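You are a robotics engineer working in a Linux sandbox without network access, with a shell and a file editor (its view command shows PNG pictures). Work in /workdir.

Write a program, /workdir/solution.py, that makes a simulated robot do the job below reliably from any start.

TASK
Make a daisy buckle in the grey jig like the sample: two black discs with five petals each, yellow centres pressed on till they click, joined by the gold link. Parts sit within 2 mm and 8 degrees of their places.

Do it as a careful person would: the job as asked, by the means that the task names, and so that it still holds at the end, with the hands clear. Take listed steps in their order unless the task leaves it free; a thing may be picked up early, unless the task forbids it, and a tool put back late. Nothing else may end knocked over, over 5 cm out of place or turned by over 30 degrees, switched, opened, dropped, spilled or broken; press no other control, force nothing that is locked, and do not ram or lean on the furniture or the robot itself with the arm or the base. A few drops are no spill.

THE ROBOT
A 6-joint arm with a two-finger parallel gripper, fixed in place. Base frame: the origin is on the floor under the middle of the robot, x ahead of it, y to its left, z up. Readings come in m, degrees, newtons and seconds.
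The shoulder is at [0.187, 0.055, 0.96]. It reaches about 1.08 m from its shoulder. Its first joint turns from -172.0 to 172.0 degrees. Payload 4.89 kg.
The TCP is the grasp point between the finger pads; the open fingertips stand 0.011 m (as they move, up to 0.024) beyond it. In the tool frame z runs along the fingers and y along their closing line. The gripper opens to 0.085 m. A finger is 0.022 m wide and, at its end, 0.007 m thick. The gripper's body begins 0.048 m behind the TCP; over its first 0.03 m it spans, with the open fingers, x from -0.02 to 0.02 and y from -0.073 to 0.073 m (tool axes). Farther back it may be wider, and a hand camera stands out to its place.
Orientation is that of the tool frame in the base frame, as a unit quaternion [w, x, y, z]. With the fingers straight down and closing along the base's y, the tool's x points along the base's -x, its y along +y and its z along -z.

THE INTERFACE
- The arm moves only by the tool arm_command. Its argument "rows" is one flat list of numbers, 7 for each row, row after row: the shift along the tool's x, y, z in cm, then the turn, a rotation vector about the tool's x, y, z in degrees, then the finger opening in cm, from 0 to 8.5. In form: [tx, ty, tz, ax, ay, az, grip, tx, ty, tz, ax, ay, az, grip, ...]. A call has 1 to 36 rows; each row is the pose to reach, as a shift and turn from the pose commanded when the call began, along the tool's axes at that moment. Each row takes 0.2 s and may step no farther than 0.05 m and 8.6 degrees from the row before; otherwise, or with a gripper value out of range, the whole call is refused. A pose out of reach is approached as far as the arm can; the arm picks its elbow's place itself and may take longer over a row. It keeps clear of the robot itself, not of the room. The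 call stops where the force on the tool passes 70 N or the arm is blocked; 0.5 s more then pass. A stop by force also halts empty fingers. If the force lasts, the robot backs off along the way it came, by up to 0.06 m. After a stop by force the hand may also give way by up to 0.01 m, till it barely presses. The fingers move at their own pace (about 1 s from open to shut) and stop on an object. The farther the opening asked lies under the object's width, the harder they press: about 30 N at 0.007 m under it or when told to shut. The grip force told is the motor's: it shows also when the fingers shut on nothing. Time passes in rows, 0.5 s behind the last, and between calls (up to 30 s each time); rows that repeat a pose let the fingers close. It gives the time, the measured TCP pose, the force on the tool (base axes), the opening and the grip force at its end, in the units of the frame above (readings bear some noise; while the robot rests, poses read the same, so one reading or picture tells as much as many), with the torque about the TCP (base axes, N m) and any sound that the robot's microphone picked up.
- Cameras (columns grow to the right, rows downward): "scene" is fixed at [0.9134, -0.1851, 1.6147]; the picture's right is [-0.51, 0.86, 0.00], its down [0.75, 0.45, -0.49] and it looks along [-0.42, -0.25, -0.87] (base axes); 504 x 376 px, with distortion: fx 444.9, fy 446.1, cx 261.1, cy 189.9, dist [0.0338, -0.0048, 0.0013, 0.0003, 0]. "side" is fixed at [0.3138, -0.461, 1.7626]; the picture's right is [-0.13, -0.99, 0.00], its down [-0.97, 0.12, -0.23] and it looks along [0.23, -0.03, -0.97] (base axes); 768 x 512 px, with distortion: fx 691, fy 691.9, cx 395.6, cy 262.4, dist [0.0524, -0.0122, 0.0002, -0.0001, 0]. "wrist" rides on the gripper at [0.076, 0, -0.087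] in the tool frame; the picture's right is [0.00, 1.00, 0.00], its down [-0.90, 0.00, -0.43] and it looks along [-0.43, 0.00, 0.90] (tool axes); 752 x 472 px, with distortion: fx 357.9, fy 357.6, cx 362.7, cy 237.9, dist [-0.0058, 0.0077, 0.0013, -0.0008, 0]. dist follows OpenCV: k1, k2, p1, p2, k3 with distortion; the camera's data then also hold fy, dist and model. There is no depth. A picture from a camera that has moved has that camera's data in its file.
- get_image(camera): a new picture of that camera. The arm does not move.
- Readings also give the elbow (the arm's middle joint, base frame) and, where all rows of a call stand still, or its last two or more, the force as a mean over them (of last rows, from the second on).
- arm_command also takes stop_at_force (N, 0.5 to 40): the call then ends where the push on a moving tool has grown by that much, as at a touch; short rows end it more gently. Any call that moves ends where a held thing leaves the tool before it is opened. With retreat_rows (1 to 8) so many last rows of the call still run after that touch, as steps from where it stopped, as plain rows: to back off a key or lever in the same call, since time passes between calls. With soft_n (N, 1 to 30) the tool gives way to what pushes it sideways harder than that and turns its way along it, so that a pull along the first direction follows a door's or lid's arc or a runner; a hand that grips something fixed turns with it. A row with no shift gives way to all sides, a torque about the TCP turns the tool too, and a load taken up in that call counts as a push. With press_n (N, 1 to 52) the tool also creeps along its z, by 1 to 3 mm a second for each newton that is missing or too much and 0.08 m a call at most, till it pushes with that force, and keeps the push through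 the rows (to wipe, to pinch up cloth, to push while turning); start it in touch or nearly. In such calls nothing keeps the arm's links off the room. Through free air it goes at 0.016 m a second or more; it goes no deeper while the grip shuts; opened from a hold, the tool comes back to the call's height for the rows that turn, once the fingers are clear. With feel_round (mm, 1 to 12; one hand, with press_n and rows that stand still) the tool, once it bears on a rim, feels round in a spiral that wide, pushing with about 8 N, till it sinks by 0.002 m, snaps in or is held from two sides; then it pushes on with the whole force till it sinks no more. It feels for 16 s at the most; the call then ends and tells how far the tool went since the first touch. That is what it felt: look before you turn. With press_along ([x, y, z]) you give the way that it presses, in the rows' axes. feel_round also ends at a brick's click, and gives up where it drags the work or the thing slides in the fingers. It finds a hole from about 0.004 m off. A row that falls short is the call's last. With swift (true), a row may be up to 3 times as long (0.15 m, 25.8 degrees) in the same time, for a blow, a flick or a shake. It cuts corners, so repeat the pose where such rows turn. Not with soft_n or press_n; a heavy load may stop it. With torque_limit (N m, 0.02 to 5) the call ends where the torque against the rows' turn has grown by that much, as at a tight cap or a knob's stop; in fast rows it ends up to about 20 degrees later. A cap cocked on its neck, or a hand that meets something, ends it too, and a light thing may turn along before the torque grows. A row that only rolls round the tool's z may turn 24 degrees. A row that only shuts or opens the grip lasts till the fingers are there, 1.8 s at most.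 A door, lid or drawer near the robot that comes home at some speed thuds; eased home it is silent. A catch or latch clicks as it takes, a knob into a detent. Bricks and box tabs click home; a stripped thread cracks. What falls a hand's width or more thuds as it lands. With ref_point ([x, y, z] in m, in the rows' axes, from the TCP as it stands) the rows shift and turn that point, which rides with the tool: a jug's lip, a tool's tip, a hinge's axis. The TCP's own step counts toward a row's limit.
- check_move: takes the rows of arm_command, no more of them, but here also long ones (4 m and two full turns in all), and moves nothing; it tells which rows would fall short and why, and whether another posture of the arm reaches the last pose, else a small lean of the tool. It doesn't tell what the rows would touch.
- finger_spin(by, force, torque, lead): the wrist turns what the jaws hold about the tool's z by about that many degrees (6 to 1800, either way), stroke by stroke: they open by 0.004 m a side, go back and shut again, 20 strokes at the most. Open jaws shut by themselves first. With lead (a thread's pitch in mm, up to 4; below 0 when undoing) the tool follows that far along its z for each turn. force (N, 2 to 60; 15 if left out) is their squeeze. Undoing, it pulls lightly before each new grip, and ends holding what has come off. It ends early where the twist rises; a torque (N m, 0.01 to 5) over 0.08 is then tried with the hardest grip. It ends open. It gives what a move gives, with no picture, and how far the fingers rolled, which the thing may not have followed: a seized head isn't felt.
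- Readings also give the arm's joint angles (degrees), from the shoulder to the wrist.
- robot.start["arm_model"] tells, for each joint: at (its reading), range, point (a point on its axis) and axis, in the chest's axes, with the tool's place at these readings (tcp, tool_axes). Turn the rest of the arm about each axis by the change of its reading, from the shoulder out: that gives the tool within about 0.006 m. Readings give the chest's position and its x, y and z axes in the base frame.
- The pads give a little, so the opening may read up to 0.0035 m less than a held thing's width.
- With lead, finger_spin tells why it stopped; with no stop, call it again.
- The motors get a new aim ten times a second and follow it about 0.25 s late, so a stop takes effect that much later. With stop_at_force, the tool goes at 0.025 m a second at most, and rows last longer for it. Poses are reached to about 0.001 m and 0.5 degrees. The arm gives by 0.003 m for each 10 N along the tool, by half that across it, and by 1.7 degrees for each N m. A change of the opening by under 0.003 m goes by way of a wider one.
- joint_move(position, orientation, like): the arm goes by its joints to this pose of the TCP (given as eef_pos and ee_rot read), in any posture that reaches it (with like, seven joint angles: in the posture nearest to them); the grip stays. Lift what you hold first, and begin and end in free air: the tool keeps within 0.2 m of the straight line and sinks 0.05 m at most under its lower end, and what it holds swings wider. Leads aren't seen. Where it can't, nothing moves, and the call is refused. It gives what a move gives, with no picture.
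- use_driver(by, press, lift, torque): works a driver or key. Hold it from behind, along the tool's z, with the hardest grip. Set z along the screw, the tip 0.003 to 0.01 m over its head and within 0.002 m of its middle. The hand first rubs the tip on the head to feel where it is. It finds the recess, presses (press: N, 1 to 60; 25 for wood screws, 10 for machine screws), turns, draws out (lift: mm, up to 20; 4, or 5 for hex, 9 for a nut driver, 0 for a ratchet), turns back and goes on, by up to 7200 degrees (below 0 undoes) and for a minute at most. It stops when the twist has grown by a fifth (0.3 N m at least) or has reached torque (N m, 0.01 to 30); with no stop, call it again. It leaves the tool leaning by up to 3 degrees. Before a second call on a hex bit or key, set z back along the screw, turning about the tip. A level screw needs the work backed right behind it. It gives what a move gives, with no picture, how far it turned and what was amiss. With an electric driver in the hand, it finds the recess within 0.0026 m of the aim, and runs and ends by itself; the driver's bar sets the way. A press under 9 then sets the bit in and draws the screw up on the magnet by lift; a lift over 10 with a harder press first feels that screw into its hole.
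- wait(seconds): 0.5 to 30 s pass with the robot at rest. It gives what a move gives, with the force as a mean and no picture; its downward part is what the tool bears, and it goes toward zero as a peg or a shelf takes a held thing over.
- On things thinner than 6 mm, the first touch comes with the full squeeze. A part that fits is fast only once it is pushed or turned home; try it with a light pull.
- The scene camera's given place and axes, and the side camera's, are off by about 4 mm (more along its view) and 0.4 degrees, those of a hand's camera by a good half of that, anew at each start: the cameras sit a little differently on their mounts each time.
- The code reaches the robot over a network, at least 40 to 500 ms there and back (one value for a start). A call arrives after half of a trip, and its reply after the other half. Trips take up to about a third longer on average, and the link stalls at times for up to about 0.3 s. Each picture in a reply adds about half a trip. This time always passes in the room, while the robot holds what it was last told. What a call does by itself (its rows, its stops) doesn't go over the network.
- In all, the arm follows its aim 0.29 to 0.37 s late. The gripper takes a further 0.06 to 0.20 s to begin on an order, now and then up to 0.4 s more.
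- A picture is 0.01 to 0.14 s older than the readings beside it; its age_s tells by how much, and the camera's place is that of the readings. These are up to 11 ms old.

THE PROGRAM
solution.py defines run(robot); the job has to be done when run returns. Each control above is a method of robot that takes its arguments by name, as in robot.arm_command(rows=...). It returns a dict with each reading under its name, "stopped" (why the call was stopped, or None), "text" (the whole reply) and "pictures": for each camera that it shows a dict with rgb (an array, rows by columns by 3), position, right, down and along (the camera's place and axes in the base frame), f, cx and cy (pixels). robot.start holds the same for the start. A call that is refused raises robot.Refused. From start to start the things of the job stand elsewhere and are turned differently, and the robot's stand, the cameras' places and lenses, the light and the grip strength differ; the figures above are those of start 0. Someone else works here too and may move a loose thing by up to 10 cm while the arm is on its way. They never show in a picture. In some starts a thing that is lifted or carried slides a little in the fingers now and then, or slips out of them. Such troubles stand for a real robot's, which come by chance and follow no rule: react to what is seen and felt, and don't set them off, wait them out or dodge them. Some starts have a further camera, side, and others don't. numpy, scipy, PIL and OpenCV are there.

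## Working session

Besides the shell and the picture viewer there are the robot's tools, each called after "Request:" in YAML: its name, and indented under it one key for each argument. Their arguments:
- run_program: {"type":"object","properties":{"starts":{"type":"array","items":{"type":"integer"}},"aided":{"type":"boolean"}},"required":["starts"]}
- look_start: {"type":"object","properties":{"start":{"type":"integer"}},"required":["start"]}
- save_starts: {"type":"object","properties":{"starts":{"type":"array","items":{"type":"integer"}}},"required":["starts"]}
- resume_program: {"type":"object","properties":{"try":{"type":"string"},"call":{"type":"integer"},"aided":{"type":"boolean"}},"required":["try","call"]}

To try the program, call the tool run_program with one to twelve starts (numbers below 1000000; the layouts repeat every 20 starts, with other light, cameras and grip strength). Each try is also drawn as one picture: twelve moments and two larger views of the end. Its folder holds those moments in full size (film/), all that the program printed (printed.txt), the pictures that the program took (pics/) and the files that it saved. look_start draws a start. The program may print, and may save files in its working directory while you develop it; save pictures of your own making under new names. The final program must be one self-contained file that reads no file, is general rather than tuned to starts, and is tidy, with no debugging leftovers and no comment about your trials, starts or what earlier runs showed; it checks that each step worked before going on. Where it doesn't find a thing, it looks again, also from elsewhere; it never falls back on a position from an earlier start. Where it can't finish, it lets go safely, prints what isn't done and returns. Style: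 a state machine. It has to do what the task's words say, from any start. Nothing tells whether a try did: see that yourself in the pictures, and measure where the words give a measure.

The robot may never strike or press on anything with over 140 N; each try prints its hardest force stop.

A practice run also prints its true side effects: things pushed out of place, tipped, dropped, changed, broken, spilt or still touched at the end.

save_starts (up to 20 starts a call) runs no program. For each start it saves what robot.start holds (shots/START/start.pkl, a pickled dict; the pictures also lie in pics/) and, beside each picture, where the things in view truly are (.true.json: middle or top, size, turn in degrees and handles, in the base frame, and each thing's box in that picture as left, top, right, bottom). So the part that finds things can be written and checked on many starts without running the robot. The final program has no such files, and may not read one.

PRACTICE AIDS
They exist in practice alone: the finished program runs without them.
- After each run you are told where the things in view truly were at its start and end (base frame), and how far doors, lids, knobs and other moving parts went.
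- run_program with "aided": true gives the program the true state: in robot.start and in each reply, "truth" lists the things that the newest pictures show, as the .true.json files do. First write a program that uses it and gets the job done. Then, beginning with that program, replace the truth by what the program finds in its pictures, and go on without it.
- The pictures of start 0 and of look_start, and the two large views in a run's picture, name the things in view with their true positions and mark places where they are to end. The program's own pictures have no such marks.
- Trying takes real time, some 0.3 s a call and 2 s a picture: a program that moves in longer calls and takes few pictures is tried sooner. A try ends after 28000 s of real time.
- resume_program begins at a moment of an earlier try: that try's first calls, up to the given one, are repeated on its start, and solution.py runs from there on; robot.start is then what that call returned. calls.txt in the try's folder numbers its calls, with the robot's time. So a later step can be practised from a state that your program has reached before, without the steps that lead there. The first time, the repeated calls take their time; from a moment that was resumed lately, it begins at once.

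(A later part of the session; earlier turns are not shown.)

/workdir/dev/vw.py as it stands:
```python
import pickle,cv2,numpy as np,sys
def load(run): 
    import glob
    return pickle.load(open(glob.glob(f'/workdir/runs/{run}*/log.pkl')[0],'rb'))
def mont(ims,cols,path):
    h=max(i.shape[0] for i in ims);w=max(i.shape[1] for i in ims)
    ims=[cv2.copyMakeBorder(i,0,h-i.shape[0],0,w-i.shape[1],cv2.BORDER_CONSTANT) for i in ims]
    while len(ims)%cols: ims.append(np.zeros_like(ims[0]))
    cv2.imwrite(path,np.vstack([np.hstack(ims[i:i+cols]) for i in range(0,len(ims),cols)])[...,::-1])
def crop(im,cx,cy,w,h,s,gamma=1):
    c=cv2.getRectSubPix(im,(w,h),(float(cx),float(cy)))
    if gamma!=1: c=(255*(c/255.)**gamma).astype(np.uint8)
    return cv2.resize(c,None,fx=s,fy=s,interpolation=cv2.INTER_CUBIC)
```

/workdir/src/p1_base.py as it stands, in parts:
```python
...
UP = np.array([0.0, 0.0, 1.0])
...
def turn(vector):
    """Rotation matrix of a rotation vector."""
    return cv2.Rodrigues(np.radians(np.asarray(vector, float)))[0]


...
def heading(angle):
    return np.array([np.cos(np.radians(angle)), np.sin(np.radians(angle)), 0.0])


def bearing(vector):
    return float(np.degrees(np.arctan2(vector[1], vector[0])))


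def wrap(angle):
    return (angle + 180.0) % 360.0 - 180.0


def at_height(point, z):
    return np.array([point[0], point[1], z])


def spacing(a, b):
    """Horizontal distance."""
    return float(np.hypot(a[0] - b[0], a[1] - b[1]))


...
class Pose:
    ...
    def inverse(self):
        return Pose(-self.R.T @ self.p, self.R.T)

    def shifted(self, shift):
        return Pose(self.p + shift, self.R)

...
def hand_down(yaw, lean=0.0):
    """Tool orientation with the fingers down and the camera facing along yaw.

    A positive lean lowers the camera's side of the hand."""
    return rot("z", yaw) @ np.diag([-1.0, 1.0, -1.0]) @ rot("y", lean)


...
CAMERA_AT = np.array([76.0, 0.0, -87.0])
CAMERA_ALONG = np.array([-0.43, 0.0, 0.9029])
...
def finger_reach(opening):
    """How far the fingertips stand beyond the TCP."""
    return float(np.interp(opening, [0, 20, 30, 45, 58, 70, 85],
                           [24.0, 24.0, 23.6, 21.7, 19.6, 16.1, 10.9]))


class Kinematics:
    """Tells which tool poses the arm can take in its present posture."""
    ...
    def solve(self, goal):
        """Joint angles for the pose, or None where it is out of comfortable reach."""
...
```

```bash
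cd /workdir; cat >> src/p1_base.py <<'E'


class Arm:
    """The robot's controls, with the latest readings."""

    def __init__(self, robot):
        self.robot = robot
        self.kinematics = Kinematics(robot.start)
        self.sounds = []
        self.note(robot.start)
        self.aim = self.pose
        self.opening = 85.0

    def note(self, reply):
        w, x, y, z = reply["ee_rot"]
        self.pose = Pose(1000 * np.array(reply["eef_pos"]), Rotation.from_quat([x, y, z, w]).as_matrix())
        self.width = 1000 * reply["gripper_width"]
        self.stopped = reply["stopped"]
        if reply.get("heard"):
            self.sounds.append(str(reply["heard"]))

    def reaches(self, *poses):
        return all(self.kinematics.solve(pose) is not None for pose in poses)

    def move(self, goal):
        """Go to the pose by the joints, which is the arm's most exact way of moving."""
        joints = self.kinematics.solve(goal)
        if joints is None:
            raise Setback("a pose is out of reach")
        like = np.zeros(7)
        like[self.kinematics.used] = joints
        x, y, z, w = Rotation.from_matrix(goal.R).as_quat().tolist()
        self.note(self.robot.joint_move(position=(goal.p / 1000).tolist(), orientation=[w, x, y, z],
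                                        like=like.tolist()))
        self.aim = goal
        if self.stopped:
            self.aim = self.pose
            raise Setback("a move was stopped: " + self.stopped)

    def shift(self, shift, step=10.0, **options):
        """Move in a straight line by the shift."""
        count = int(np.clip(np.ceil(np.linalg.norm(shift) / step), 1, 36))
        local = self.aim.R.T @ shift / 10
        rows = [[*(local * k / count), 0, 0, 0, self.opening / 10] for k in range(1, count + 1)]
        self.note(self.robot.arm_command(rows=np.ravel(rows).tolist(), **options))
        self.aim = Pose(self.pose.p, self.aim.R) if self.stopped else self.aim.shifted(shift)

    def grip(self, opening):
        self.opening = opening
        self.note(self.robot.arm_command(rows=[0, 0, 0, 0, 0, 0, opening / 10]))

    def picture(self, camera="wrist"):
        return self.robot.get_image(camera=camera)["pictures"][camera]


class Setback(Exception):
    """A step did not work; the job looks again and goes on from what it finds."""
E
cat > src/p2_view.py <<'E'


# ---------------------------------------------------------------- pictures

class View:
    """A picture with its camera's model."""

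    def __init__(self, picture, mount=None, opening=None):
        self.rgb = np.asarray(picture["rgb"])
        self.log = np.log(self.rgb.astype(np.float32) + 6)
        u, _, vt = np.linalg.svd(np.array([picture["right"], picture["down"], picture["along"]]).T)
        self.given = Pose(1000 * np.array(picture["position"]), u @ vt)
        self.focal = np.array([picture["f"], picture.get("fy", picture["f"])])
        self.middle = np.array([picture["cx"], picture["cy"]])
        self.dist = np.array(picture.get("dist", np.zeros(5)), float)
        self.correct(np.zeros(6) if mount is None else mount)
        self.clear = np.zeros(self.rgb.shape[:2], np.uint8)
        self.clear[3:-3, 3:-3] = 1
        if opening is not None:
            self.hide_fingers(opening)

    def correct(self, mount):
        """Apply the camera's offset on its mount: a shift and a rotation vector."""
        self.mount = Pose(np.array(mount[:3]), turn(mount[3:]))
        self.camera = self.given @ self.mount

    def hide_fingers(self, opening):
        down = np.cross(CAMERA_ALONG, [0, 1, 0])
        on_tool = Pose(CAMERA_AT, np.array([[0, 1, 0], down, CAMERA_ALONG]).T)
        tool = self.given @ on_tool.inverse()
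        inner, tip = opening / 2, finger_reach(opening)
        pad = [(x, y, z) for x in (-11.3, 11.3) for y in (inner - 0.3, inner + 7.8) for z in (tip + 0.3, tip - 38)]
        link = [(x, y, z) for x in (-9, 9) for y, z in ((inner + 4, tip - 15), (inner + 14, tip - 15),
                                                        (inner + 4, tip - 40), (inner + 24, tip - 40))]
        knuckle = [(x, y, z) for x in (-20, 20) for y, z in ((inner + 1, tip - 38), (inner + 19, tip - 38),
                                                             (inner + 35, tip - 52), (73, -48), (4, -52),
                                                             (73, -65), (0, -65))]
        for block in (pad, link, knuckle):
            for side in (-1, 1):
                corners = self.project(tool(np.array(block) * [1, side, 1]))
                cv2.fillConvexPoly(self.clear, cv2.convexHull(np.round(corners).astype(np.int32)), 0)

    def project(self, points):
        q = (np.asarray(points, float) - self.camera.p) @ self.camera.R
        depth = np.maximum(q[..., 2], 1.0)
        x, y = np.clip(q[..., 0] / depth, -3, 3), np.clip(q[..., 1] / depth, -3, 3)
        k1, k2, p1, p2, k3 = self.dist
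        r2 = x * x + y * y
        r2c = np.minimum(r2, 2.0)
        gain = 1 + r2c * (k1 + r2c * (k2 + r2c * k3))
        return self.middle + self.focal * np.stack([x * gain + 2 * p1 * x * y + p2 * (r2 + 2 * x * x),
                                                    y * gain + 2 * p2 * x * y + p1 * (r2 + 2 * y * y)], -1)

    def sample(self, pixels, image=None):
        """The picture's log colours at an array (rows, columns, 2) of pixel places."""
        return cv2.remap(self.log if image is None else image, pixels.astype(np.float32), None,
                         cv2.INTER_CUBIC, borderMode=cv2.BORDER_REPLICATE)

    def sees(self, pixels):
        x, y = np.moveaxis(np.round(pixels).astype(int), -1, 0)
        return self.clear[np.clip(y, 0, self.clear.shape[0] - 1), np.clip(x, 0, self.clear.shape[1] - 1)] > 0

    def plan(self, middle, half_x, half_y, cell):
        """The level plane through middle as seen in the picture: points, log colours, visibility."""
        x, y = np.meshgrid(np.arange(-half_x, half_x + cell / 2, cell), np.arange(-half_y, half_y + cell / 2, cell))
        points = middle + np.stack([x, y, 0 * x], -1)
        pixels = self.project(points)
        return points, self.sample(pixels), self.sees(pixels)


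def warmth(log):
    """Log ratio of red to blue: about 0 for grey, 0.55 for wood and above 1 for yellow."""
    return log[..., 0] - log[..., 2]
E
cat > dev/lib.py <<'E'
import sys,glob,json,pickle,os,time
import cv2,numpy as np
from vw import mont,crop
SRC=''.join(open(f).read() for f in sorted(glob.glob('/workdir/src/p*.py')))
exec(compile(SRC,'SRC','exec'))
open('/tmp/SRC.py','w').write(SRC)
E
cat > /tmp/m.py <<'E'
import sys; sys.path.insert(0,'/workdir/dev')
from lib import *
from vw import load
ims=[]
L=load('012_start20')+load('013')+load('004')
for k in (0,2,3,4,17,25):
    e=L[k]; v=View(e['pic'],opening=1000*e['read']['gripper_width']); im=(255*(v.rgb/255)**0.6).astype(np.uint8)
    cs,_=cv2.findContours(v.clear,cv2.RETR_LIST,cv2.CHAIN_APPROX_NONE); cv2.drawContours(im,cs,-1,(255,0,0),1); ims.append(im[200:])
mont(ims,2,'/workdir/v/a.png')
E
python3 /tmp/m.py
```

```text
(no output)
```

View /workdir/v/a.png

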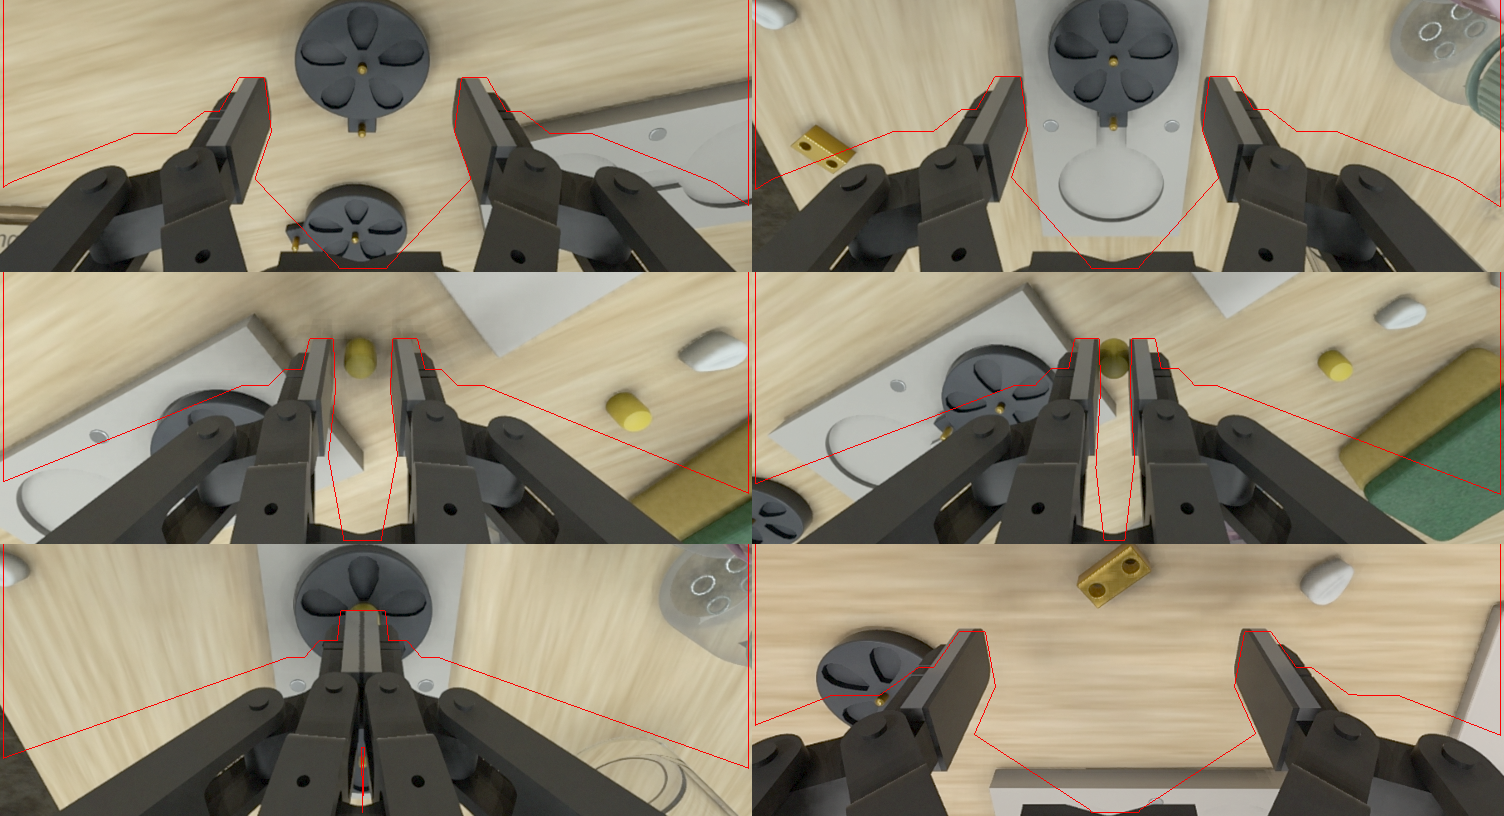

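```bash
cd /workdir; python3 - <<'E'
s=open('src/p2_view.py').read()
a=s.index("        link = [(x"); b=s.index("        for block in")
s=s[:a]+'''        link = [(x, y, z) for x in (-9, 9) for y, z in ((inner + 4, tip - 9), (inner + 13, tip - 11),
                                                        (inner + 4, tip - 40), (inner + 19, tip - 36))]
        knuckle = [(x, y, z) for x in (-18, 18) for y, z in ((inner + 4, tip - 34), (inner + 29, tip - 40),
                                                             (inner + 4, -60), (inner + 50, -60))]
        palm = [(x, y, z) for x in (-20, 20) for y in (0, 30) for z in (-52, -65)]
'''+s[b:].replace("(pad, link, knuckle)","(pad, link, knuckle, palm)")
open('src/p2_view.py','w').write(s)
E
python3 /tmp/m.py
cat > dev/c1.py <<'E'

import json
def findjig(v):
    P,im,ok=v.plan(np.array([650,-350,761.]),350,450,3)
    w=warmth(im); br=(im[...,1]>np.log(60))&ok
    g=((w<np.percentile(w[br],65)-0.25)&br).astype(np.float32)
    best=(-1,)
    X,Y=np.meshgrid(np.arange(-40,41)*3.,np.arange(-40,41)*3.)
    for a in range(0,180,3):
        s,t=np.cos(np.radians(a)),np.sin(np.radians(a))
        d=np.maximum(abs(X*s+Y*t)-85,abs(-X*t+Y*s)-42)
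        k=(d<0)/(d<0).sum()-((d>3)&(d<12))/((d>3)&(d<12)).sum()
        m=cv2.filter2D(g,-1,k.astype(np.float32)); _,mx,_,(i,j)=cv2.minMaxLoc(m)
        best=max(best,(mx,P[j,i,0],P[j,i,1],a))
    return best
def aim(pt,yaw,lean,dist):
    R=hand_down(yaw,lean); return Pose(np.array(pt,float)-R@(CAMERA_AT+CAMERA_ALONG*dist),R)
def run(robot):
    a=Arm(robot); LOG=[]
    def snap(name,**kw):
        d=robot.get_image(camera='wrist'); p=d['pictures']['wrist']
        n=len(LOG); cv2.imwrite(f'd{n:03d}.png',np.asarray(p['rgb'])[...,::-1])
        LOG.append(dict(name=name,pic={k:(np.asarray(v).tolist()) for k,v in p.items() if k!='rgb'},truth=d.get('truth'),width=a.width,p=a.pose.p.tolist(),R=a.pose.R.tolist(),**kw))
        json.dump(LOG,open('log.json','w'))
    def go(P,z=None):
        tip=lambda Q:(Q.p+Q.R[:,2]*24)[2]
        if tip(a.aim)<795: a.move(a.aim.shifted(UP*(800-tip(a.aim))))
        if tip(P)<795 and spacing(P.p,a.aim.p)>60: a.move(P.shifted(UP*(800-tip(P))))
        a.move(P)
    b=findjig(View(robot.start['pictures']['scene'])); J=np.array([b[1],b[2],761.]); print(b)
    a.grip(0)
    go(aim([600,-330,750],0,20,480)); snap('high',J=J.tolist())
    for dy in (-140,80,300):
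        for lean in (20,10,0,-10):
            P=aim(J+[-40,dy,0],0,lean,300)
            if a.reaches(P): go(P); snap('survey'); break
    a.grip(85)
    az=bearing(J-[60,0,0])
    for yaw,lean,d in ((0,0,190),(-90,0,190),(-90,25,200),(70,10,190),(az,-25,190),(az-130,10,230)):
        for l in (lean,lean-8,lean-16):
            P=aim(J+heading(yaw)*-10,yaw,l,d)
            if a.reaches(P): go(P); snap('jig'); break
    T={}
    for c in ('scene','side'):
        if c in robot.start['pictures']:
            for t in robot.get_image(camera=c)['truth']: T[(t['name'],tuple(t['centre']))]=t
    for t in robot.start['truth']+sum([e['truth'] for e in LOG],[]): T[(t['name'],tuple(t['centre']))]=t
    T=sorted([t for t in T.values() if t['name'] in('white petal','black buckle disc','gold link','yellow daisy centre')],key=lambda t:t['centre'][1])
    for t in T:
        c=1000*np.array(t['centre']); az=bearing(c-[60,0,0]); disc='disc' in t['name']
        if abs(a.opening-(70 if disc else 24))>1: a.grip(70 if disc else 24)
        for dy,lean in ((0,25),(45,25),(70,25),(0,10),(0,0),(0,-10),(0,-20),(0,-30)):
            P=aim(c,az+dy,lean,170)
            if a.reaches(P): go(P); snap('inspect',t=t); break
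        y=wrap(t['yaw']-az); y=az+(y if abs(y)<90 else wrap(y+180))
        for yy in ([y] if not t['tilt'] else [y,y-90 if y>az else y+90]):
          for lean in (0,-10,-20,-30):
            P=Pose(at_height(c,t['foot_top_z'][0]*1000+26+finger_reach(a.opening)),hand_down(yy,lean))
            if a.reaches(P): go(P); snap('pre',t=t); break
    go(aim(J,0,0,250))
E
cat src/p1_base.py src/p2_view.py dev/c1.py > solution.py; python3 -c "import solution"
```

```text
(no output)
```

View /workdir/v/a.png

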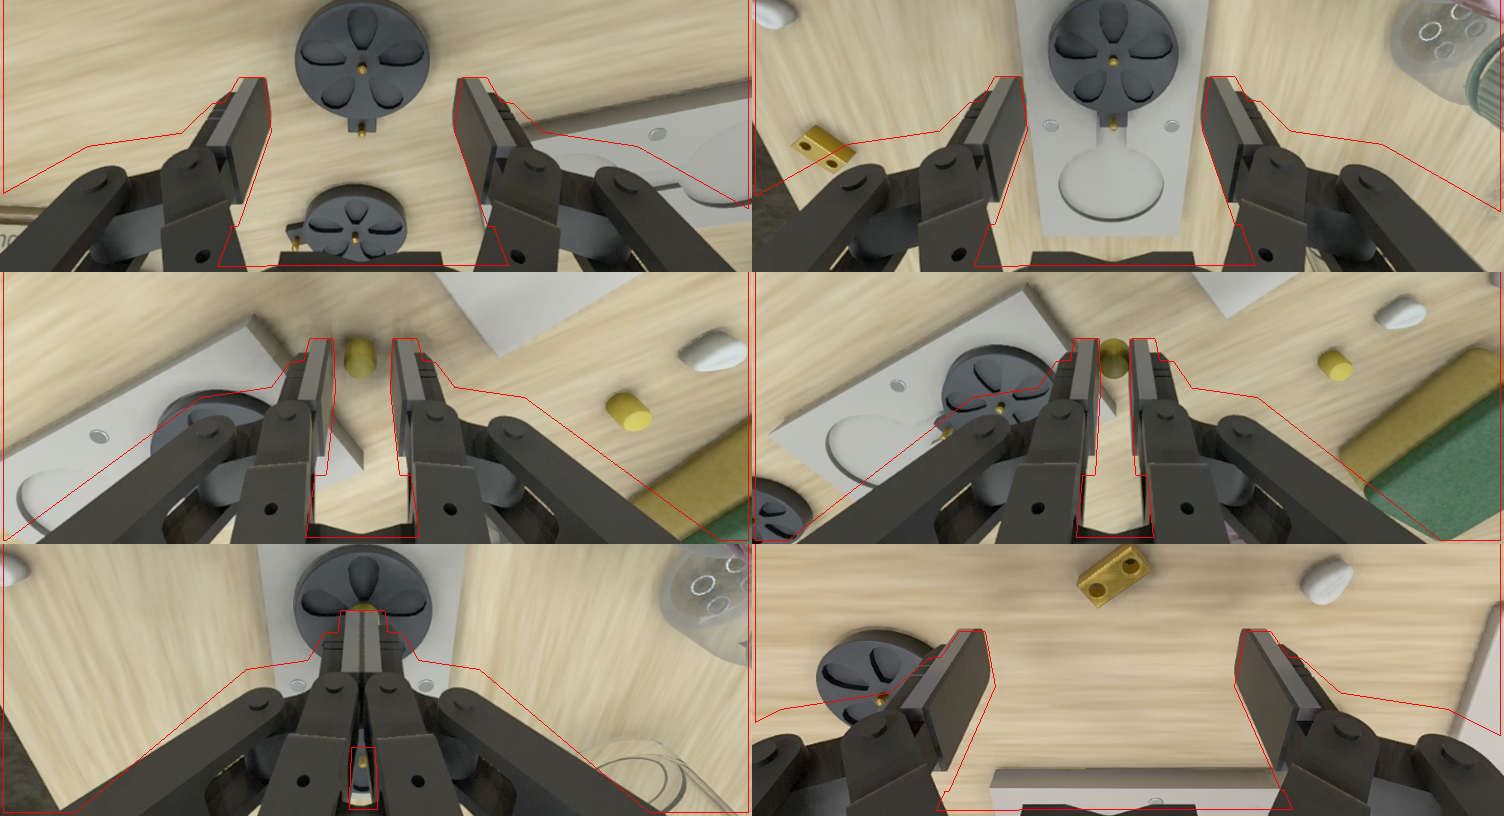

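Request:
run_program:
  starts: [9,2]
  aided: true

```text
start 9: the program ran to its end; ended at 138 s after 114 calls; force stops 0; side effects: none; picture: runs/015_start9/film.png
truly, at the start (base frame, m): black buckle disc middle [0.625, -0.724, 0.757], turned 125.0 degrees; white petal middle [0.672, -0.235, 0.759], turned 33.0 degrees; white petal middle [0.595, -0.435, 0.755], turned 136.0 degrees; white petal middle [0.566, -0.392, 0.755], turned -110.0 degrees; white petal middle [0.602, -0.563, 0.755], turned 64.0 degrees; white petal middle [0.689, -0.268, 0.761], turned 7.0 degrees; black buckle disc middle [0.733, -0.717, 0.757], turned -58.0 degrees; white petal middle [0.689, -0.316, 0.761], turned 2.0 degrees; white petal middle [0.718, -0.352, 0.761], turned -159.0 degrees; white petal middle [0.663, -0.477, 0.755], turned 0.0 degrees; white petal middle [0.797, -0.297, 0.755], turned -153.0 degrees; white petal middle [0.741, -0.316, 0.761], turned 4.0 degrees; gold link middle [0.648, -0.571, 0.754], turned 144.0 degrees; yellow daisy centre middle [0.803, -0.362, 0.756], turned 46.0 degrees; yellow daisy centre middle [0.827, -0.545, 0.756], turned 112.0 degrees
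truly, at the end (base frame, m): black buckle disc middle [0.599, -0.773, 0.757], turned 124.0 degrees; white petal middle [0.672, -0.235, 0.759], turned 33.0 degrees; white petal middle [0.595, -0.435, 0.755], turned 136.0 degrees; white petal middle [0.566, -0.392, 0.755], turned -110.0 degrees; white petal middle [0.602, -0.563, 0.755], turned 64.0 degrees; white petal middle [0.689, -0.268, 0.761], turned 7.0 degrees; black buckle disc middle [0.733, -0.717, 0.757], turned -58.0 degrees; white petal middle [0.689, -0.316, 0.761], turned 2.0 degrees; white petal middle [0.718, -0.352, 0.761], turned -159.0 degrees; white petal middle [0.663, -0.477, 0.755], turned 0.0 degrees; white petal middle [0.797, -0.297, 0.755], turned -153.0 degrees; white petal middle [0.741, -0.316, 0.761], turned 4.0 degrees; gold link middle [0.648, -0.571, 0.754], turned 144.0 degrees; yellow daisy centre middle [0.803, -0.362, 0.756], turned 46.0 degrees; yellow daisy centre middle [0.827, -0.545, 0.756], turned 112.0 degrees; bead jar lid middle [0.85, -0.452, 0.816], turned 82.0 degrees
truly, parts that move: dial turns from 0 (shut) to 355 (open) degrees: 0 at the start, 0 to 0 on the way, 0 at the end
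(0.9730250835418701, np.float64(747.0), np.float64(-563.0), 90)

start 2: the program ran to its end; ended at 138 s after 123 calls; force stops 0; side effects: none; picture: runs/015_start2/film.png
truly, at the start (base frame, m): black buckle disc middle [0.452, -0.666, 0.757], turned 22.0 degrees; white petal middle [0.458, -0.187, 0.758], turned -59.0 degrees; white petal middle [0.425, -0.302, 0.755], turned 131.0 degrees; white petal middle [0.425, -0.416, 0.755], turned 127.0 degrees; white petal middle [0.464, -0.396, 0.759], turned -73.0 degrees; white petal middle [0.519, -0.151, 0.755], turned 77.0 degrees; black buckle disc middle [0.565, -0.661, 0.757], turned -74.0 degrees; white petal middle [0.539, -0.266, 0.761], turned 2.0 degrees; white petal middle [0.539, -0.314, 0.761], turned 13.0 degrees; white petal middle [0.531, -0.375, 0.761], turned -172.0 degrees; white petal middle [0.658, -0.193, 0.755], turned 98.0 degrees; white petal middle [0.591, -0.266, 0.761], turned 4.0 degrees; gold link middle [0.467, -0.449, 0.754], turned 122.0 degrees; yellow daisy centre middle [0.64, -0.292, 0.756], turned -38.0 degrees; yellow daisy centre middle [0.624, -0.365, 0.762], turned 82.0 degrees; petal tile middle [0.54, -0.29, 0.753], turned -88.0 degrees
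truly, at the end (base frame, m): black buckle disc middle [0.452, -0.666, 0.757], turned 22.0 degrees; white petal middle [0.458, -0.187, 0.758], turned -59.0 degrees; white petal middle [0.425, -0.302, 0.755], turned 131.0 degrees; white petal middle [0.425, -0.416, 0.755], turned 127.0 degrees; white petal middle [0.464, -0.396, 0.759], turned -73.0 degrees; white petal middle [0.519, -0.151, 0.755], turned 77.0 degrees; black buckle disc middle [0.565, -0.661, 0.757], turned -74.0 degrees; white petal middle [0.539, -0.266, 0.761], turned 2.0 degrees; white petal middle [0.539, -0.314, 0.761], turned 13.0 degrees; white petal middle [0.531, -0.375, 0.761], turned -172.0 degrees; white petal middle [0.658, -0.193, 0.755], turned 98.0 degrees; white petal middle [0.591, -0.266, 0.761], turned 4.0 degrees; gold link middle [0.467, -0.449, 0.754], turned 122.0 degrees; yellow daisy centre middle [0.64, -0.292, 0.756], turned -38.0 degrees; yellow daisy centre middle [0.624, -0.365, 0.762], turned 82.0 degrees; bead jar lid middle [0.7, -0.402, 0.816], turned 82.0 degrees
truly, parts that move: dial turns from 0 (shut) to 355 (open) degrees: 0 at the start, 0 to 0 on the way, 0 at the end
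(0.8775969743728638, np.float64(594.0), np.float64(-503.0), 93)
```

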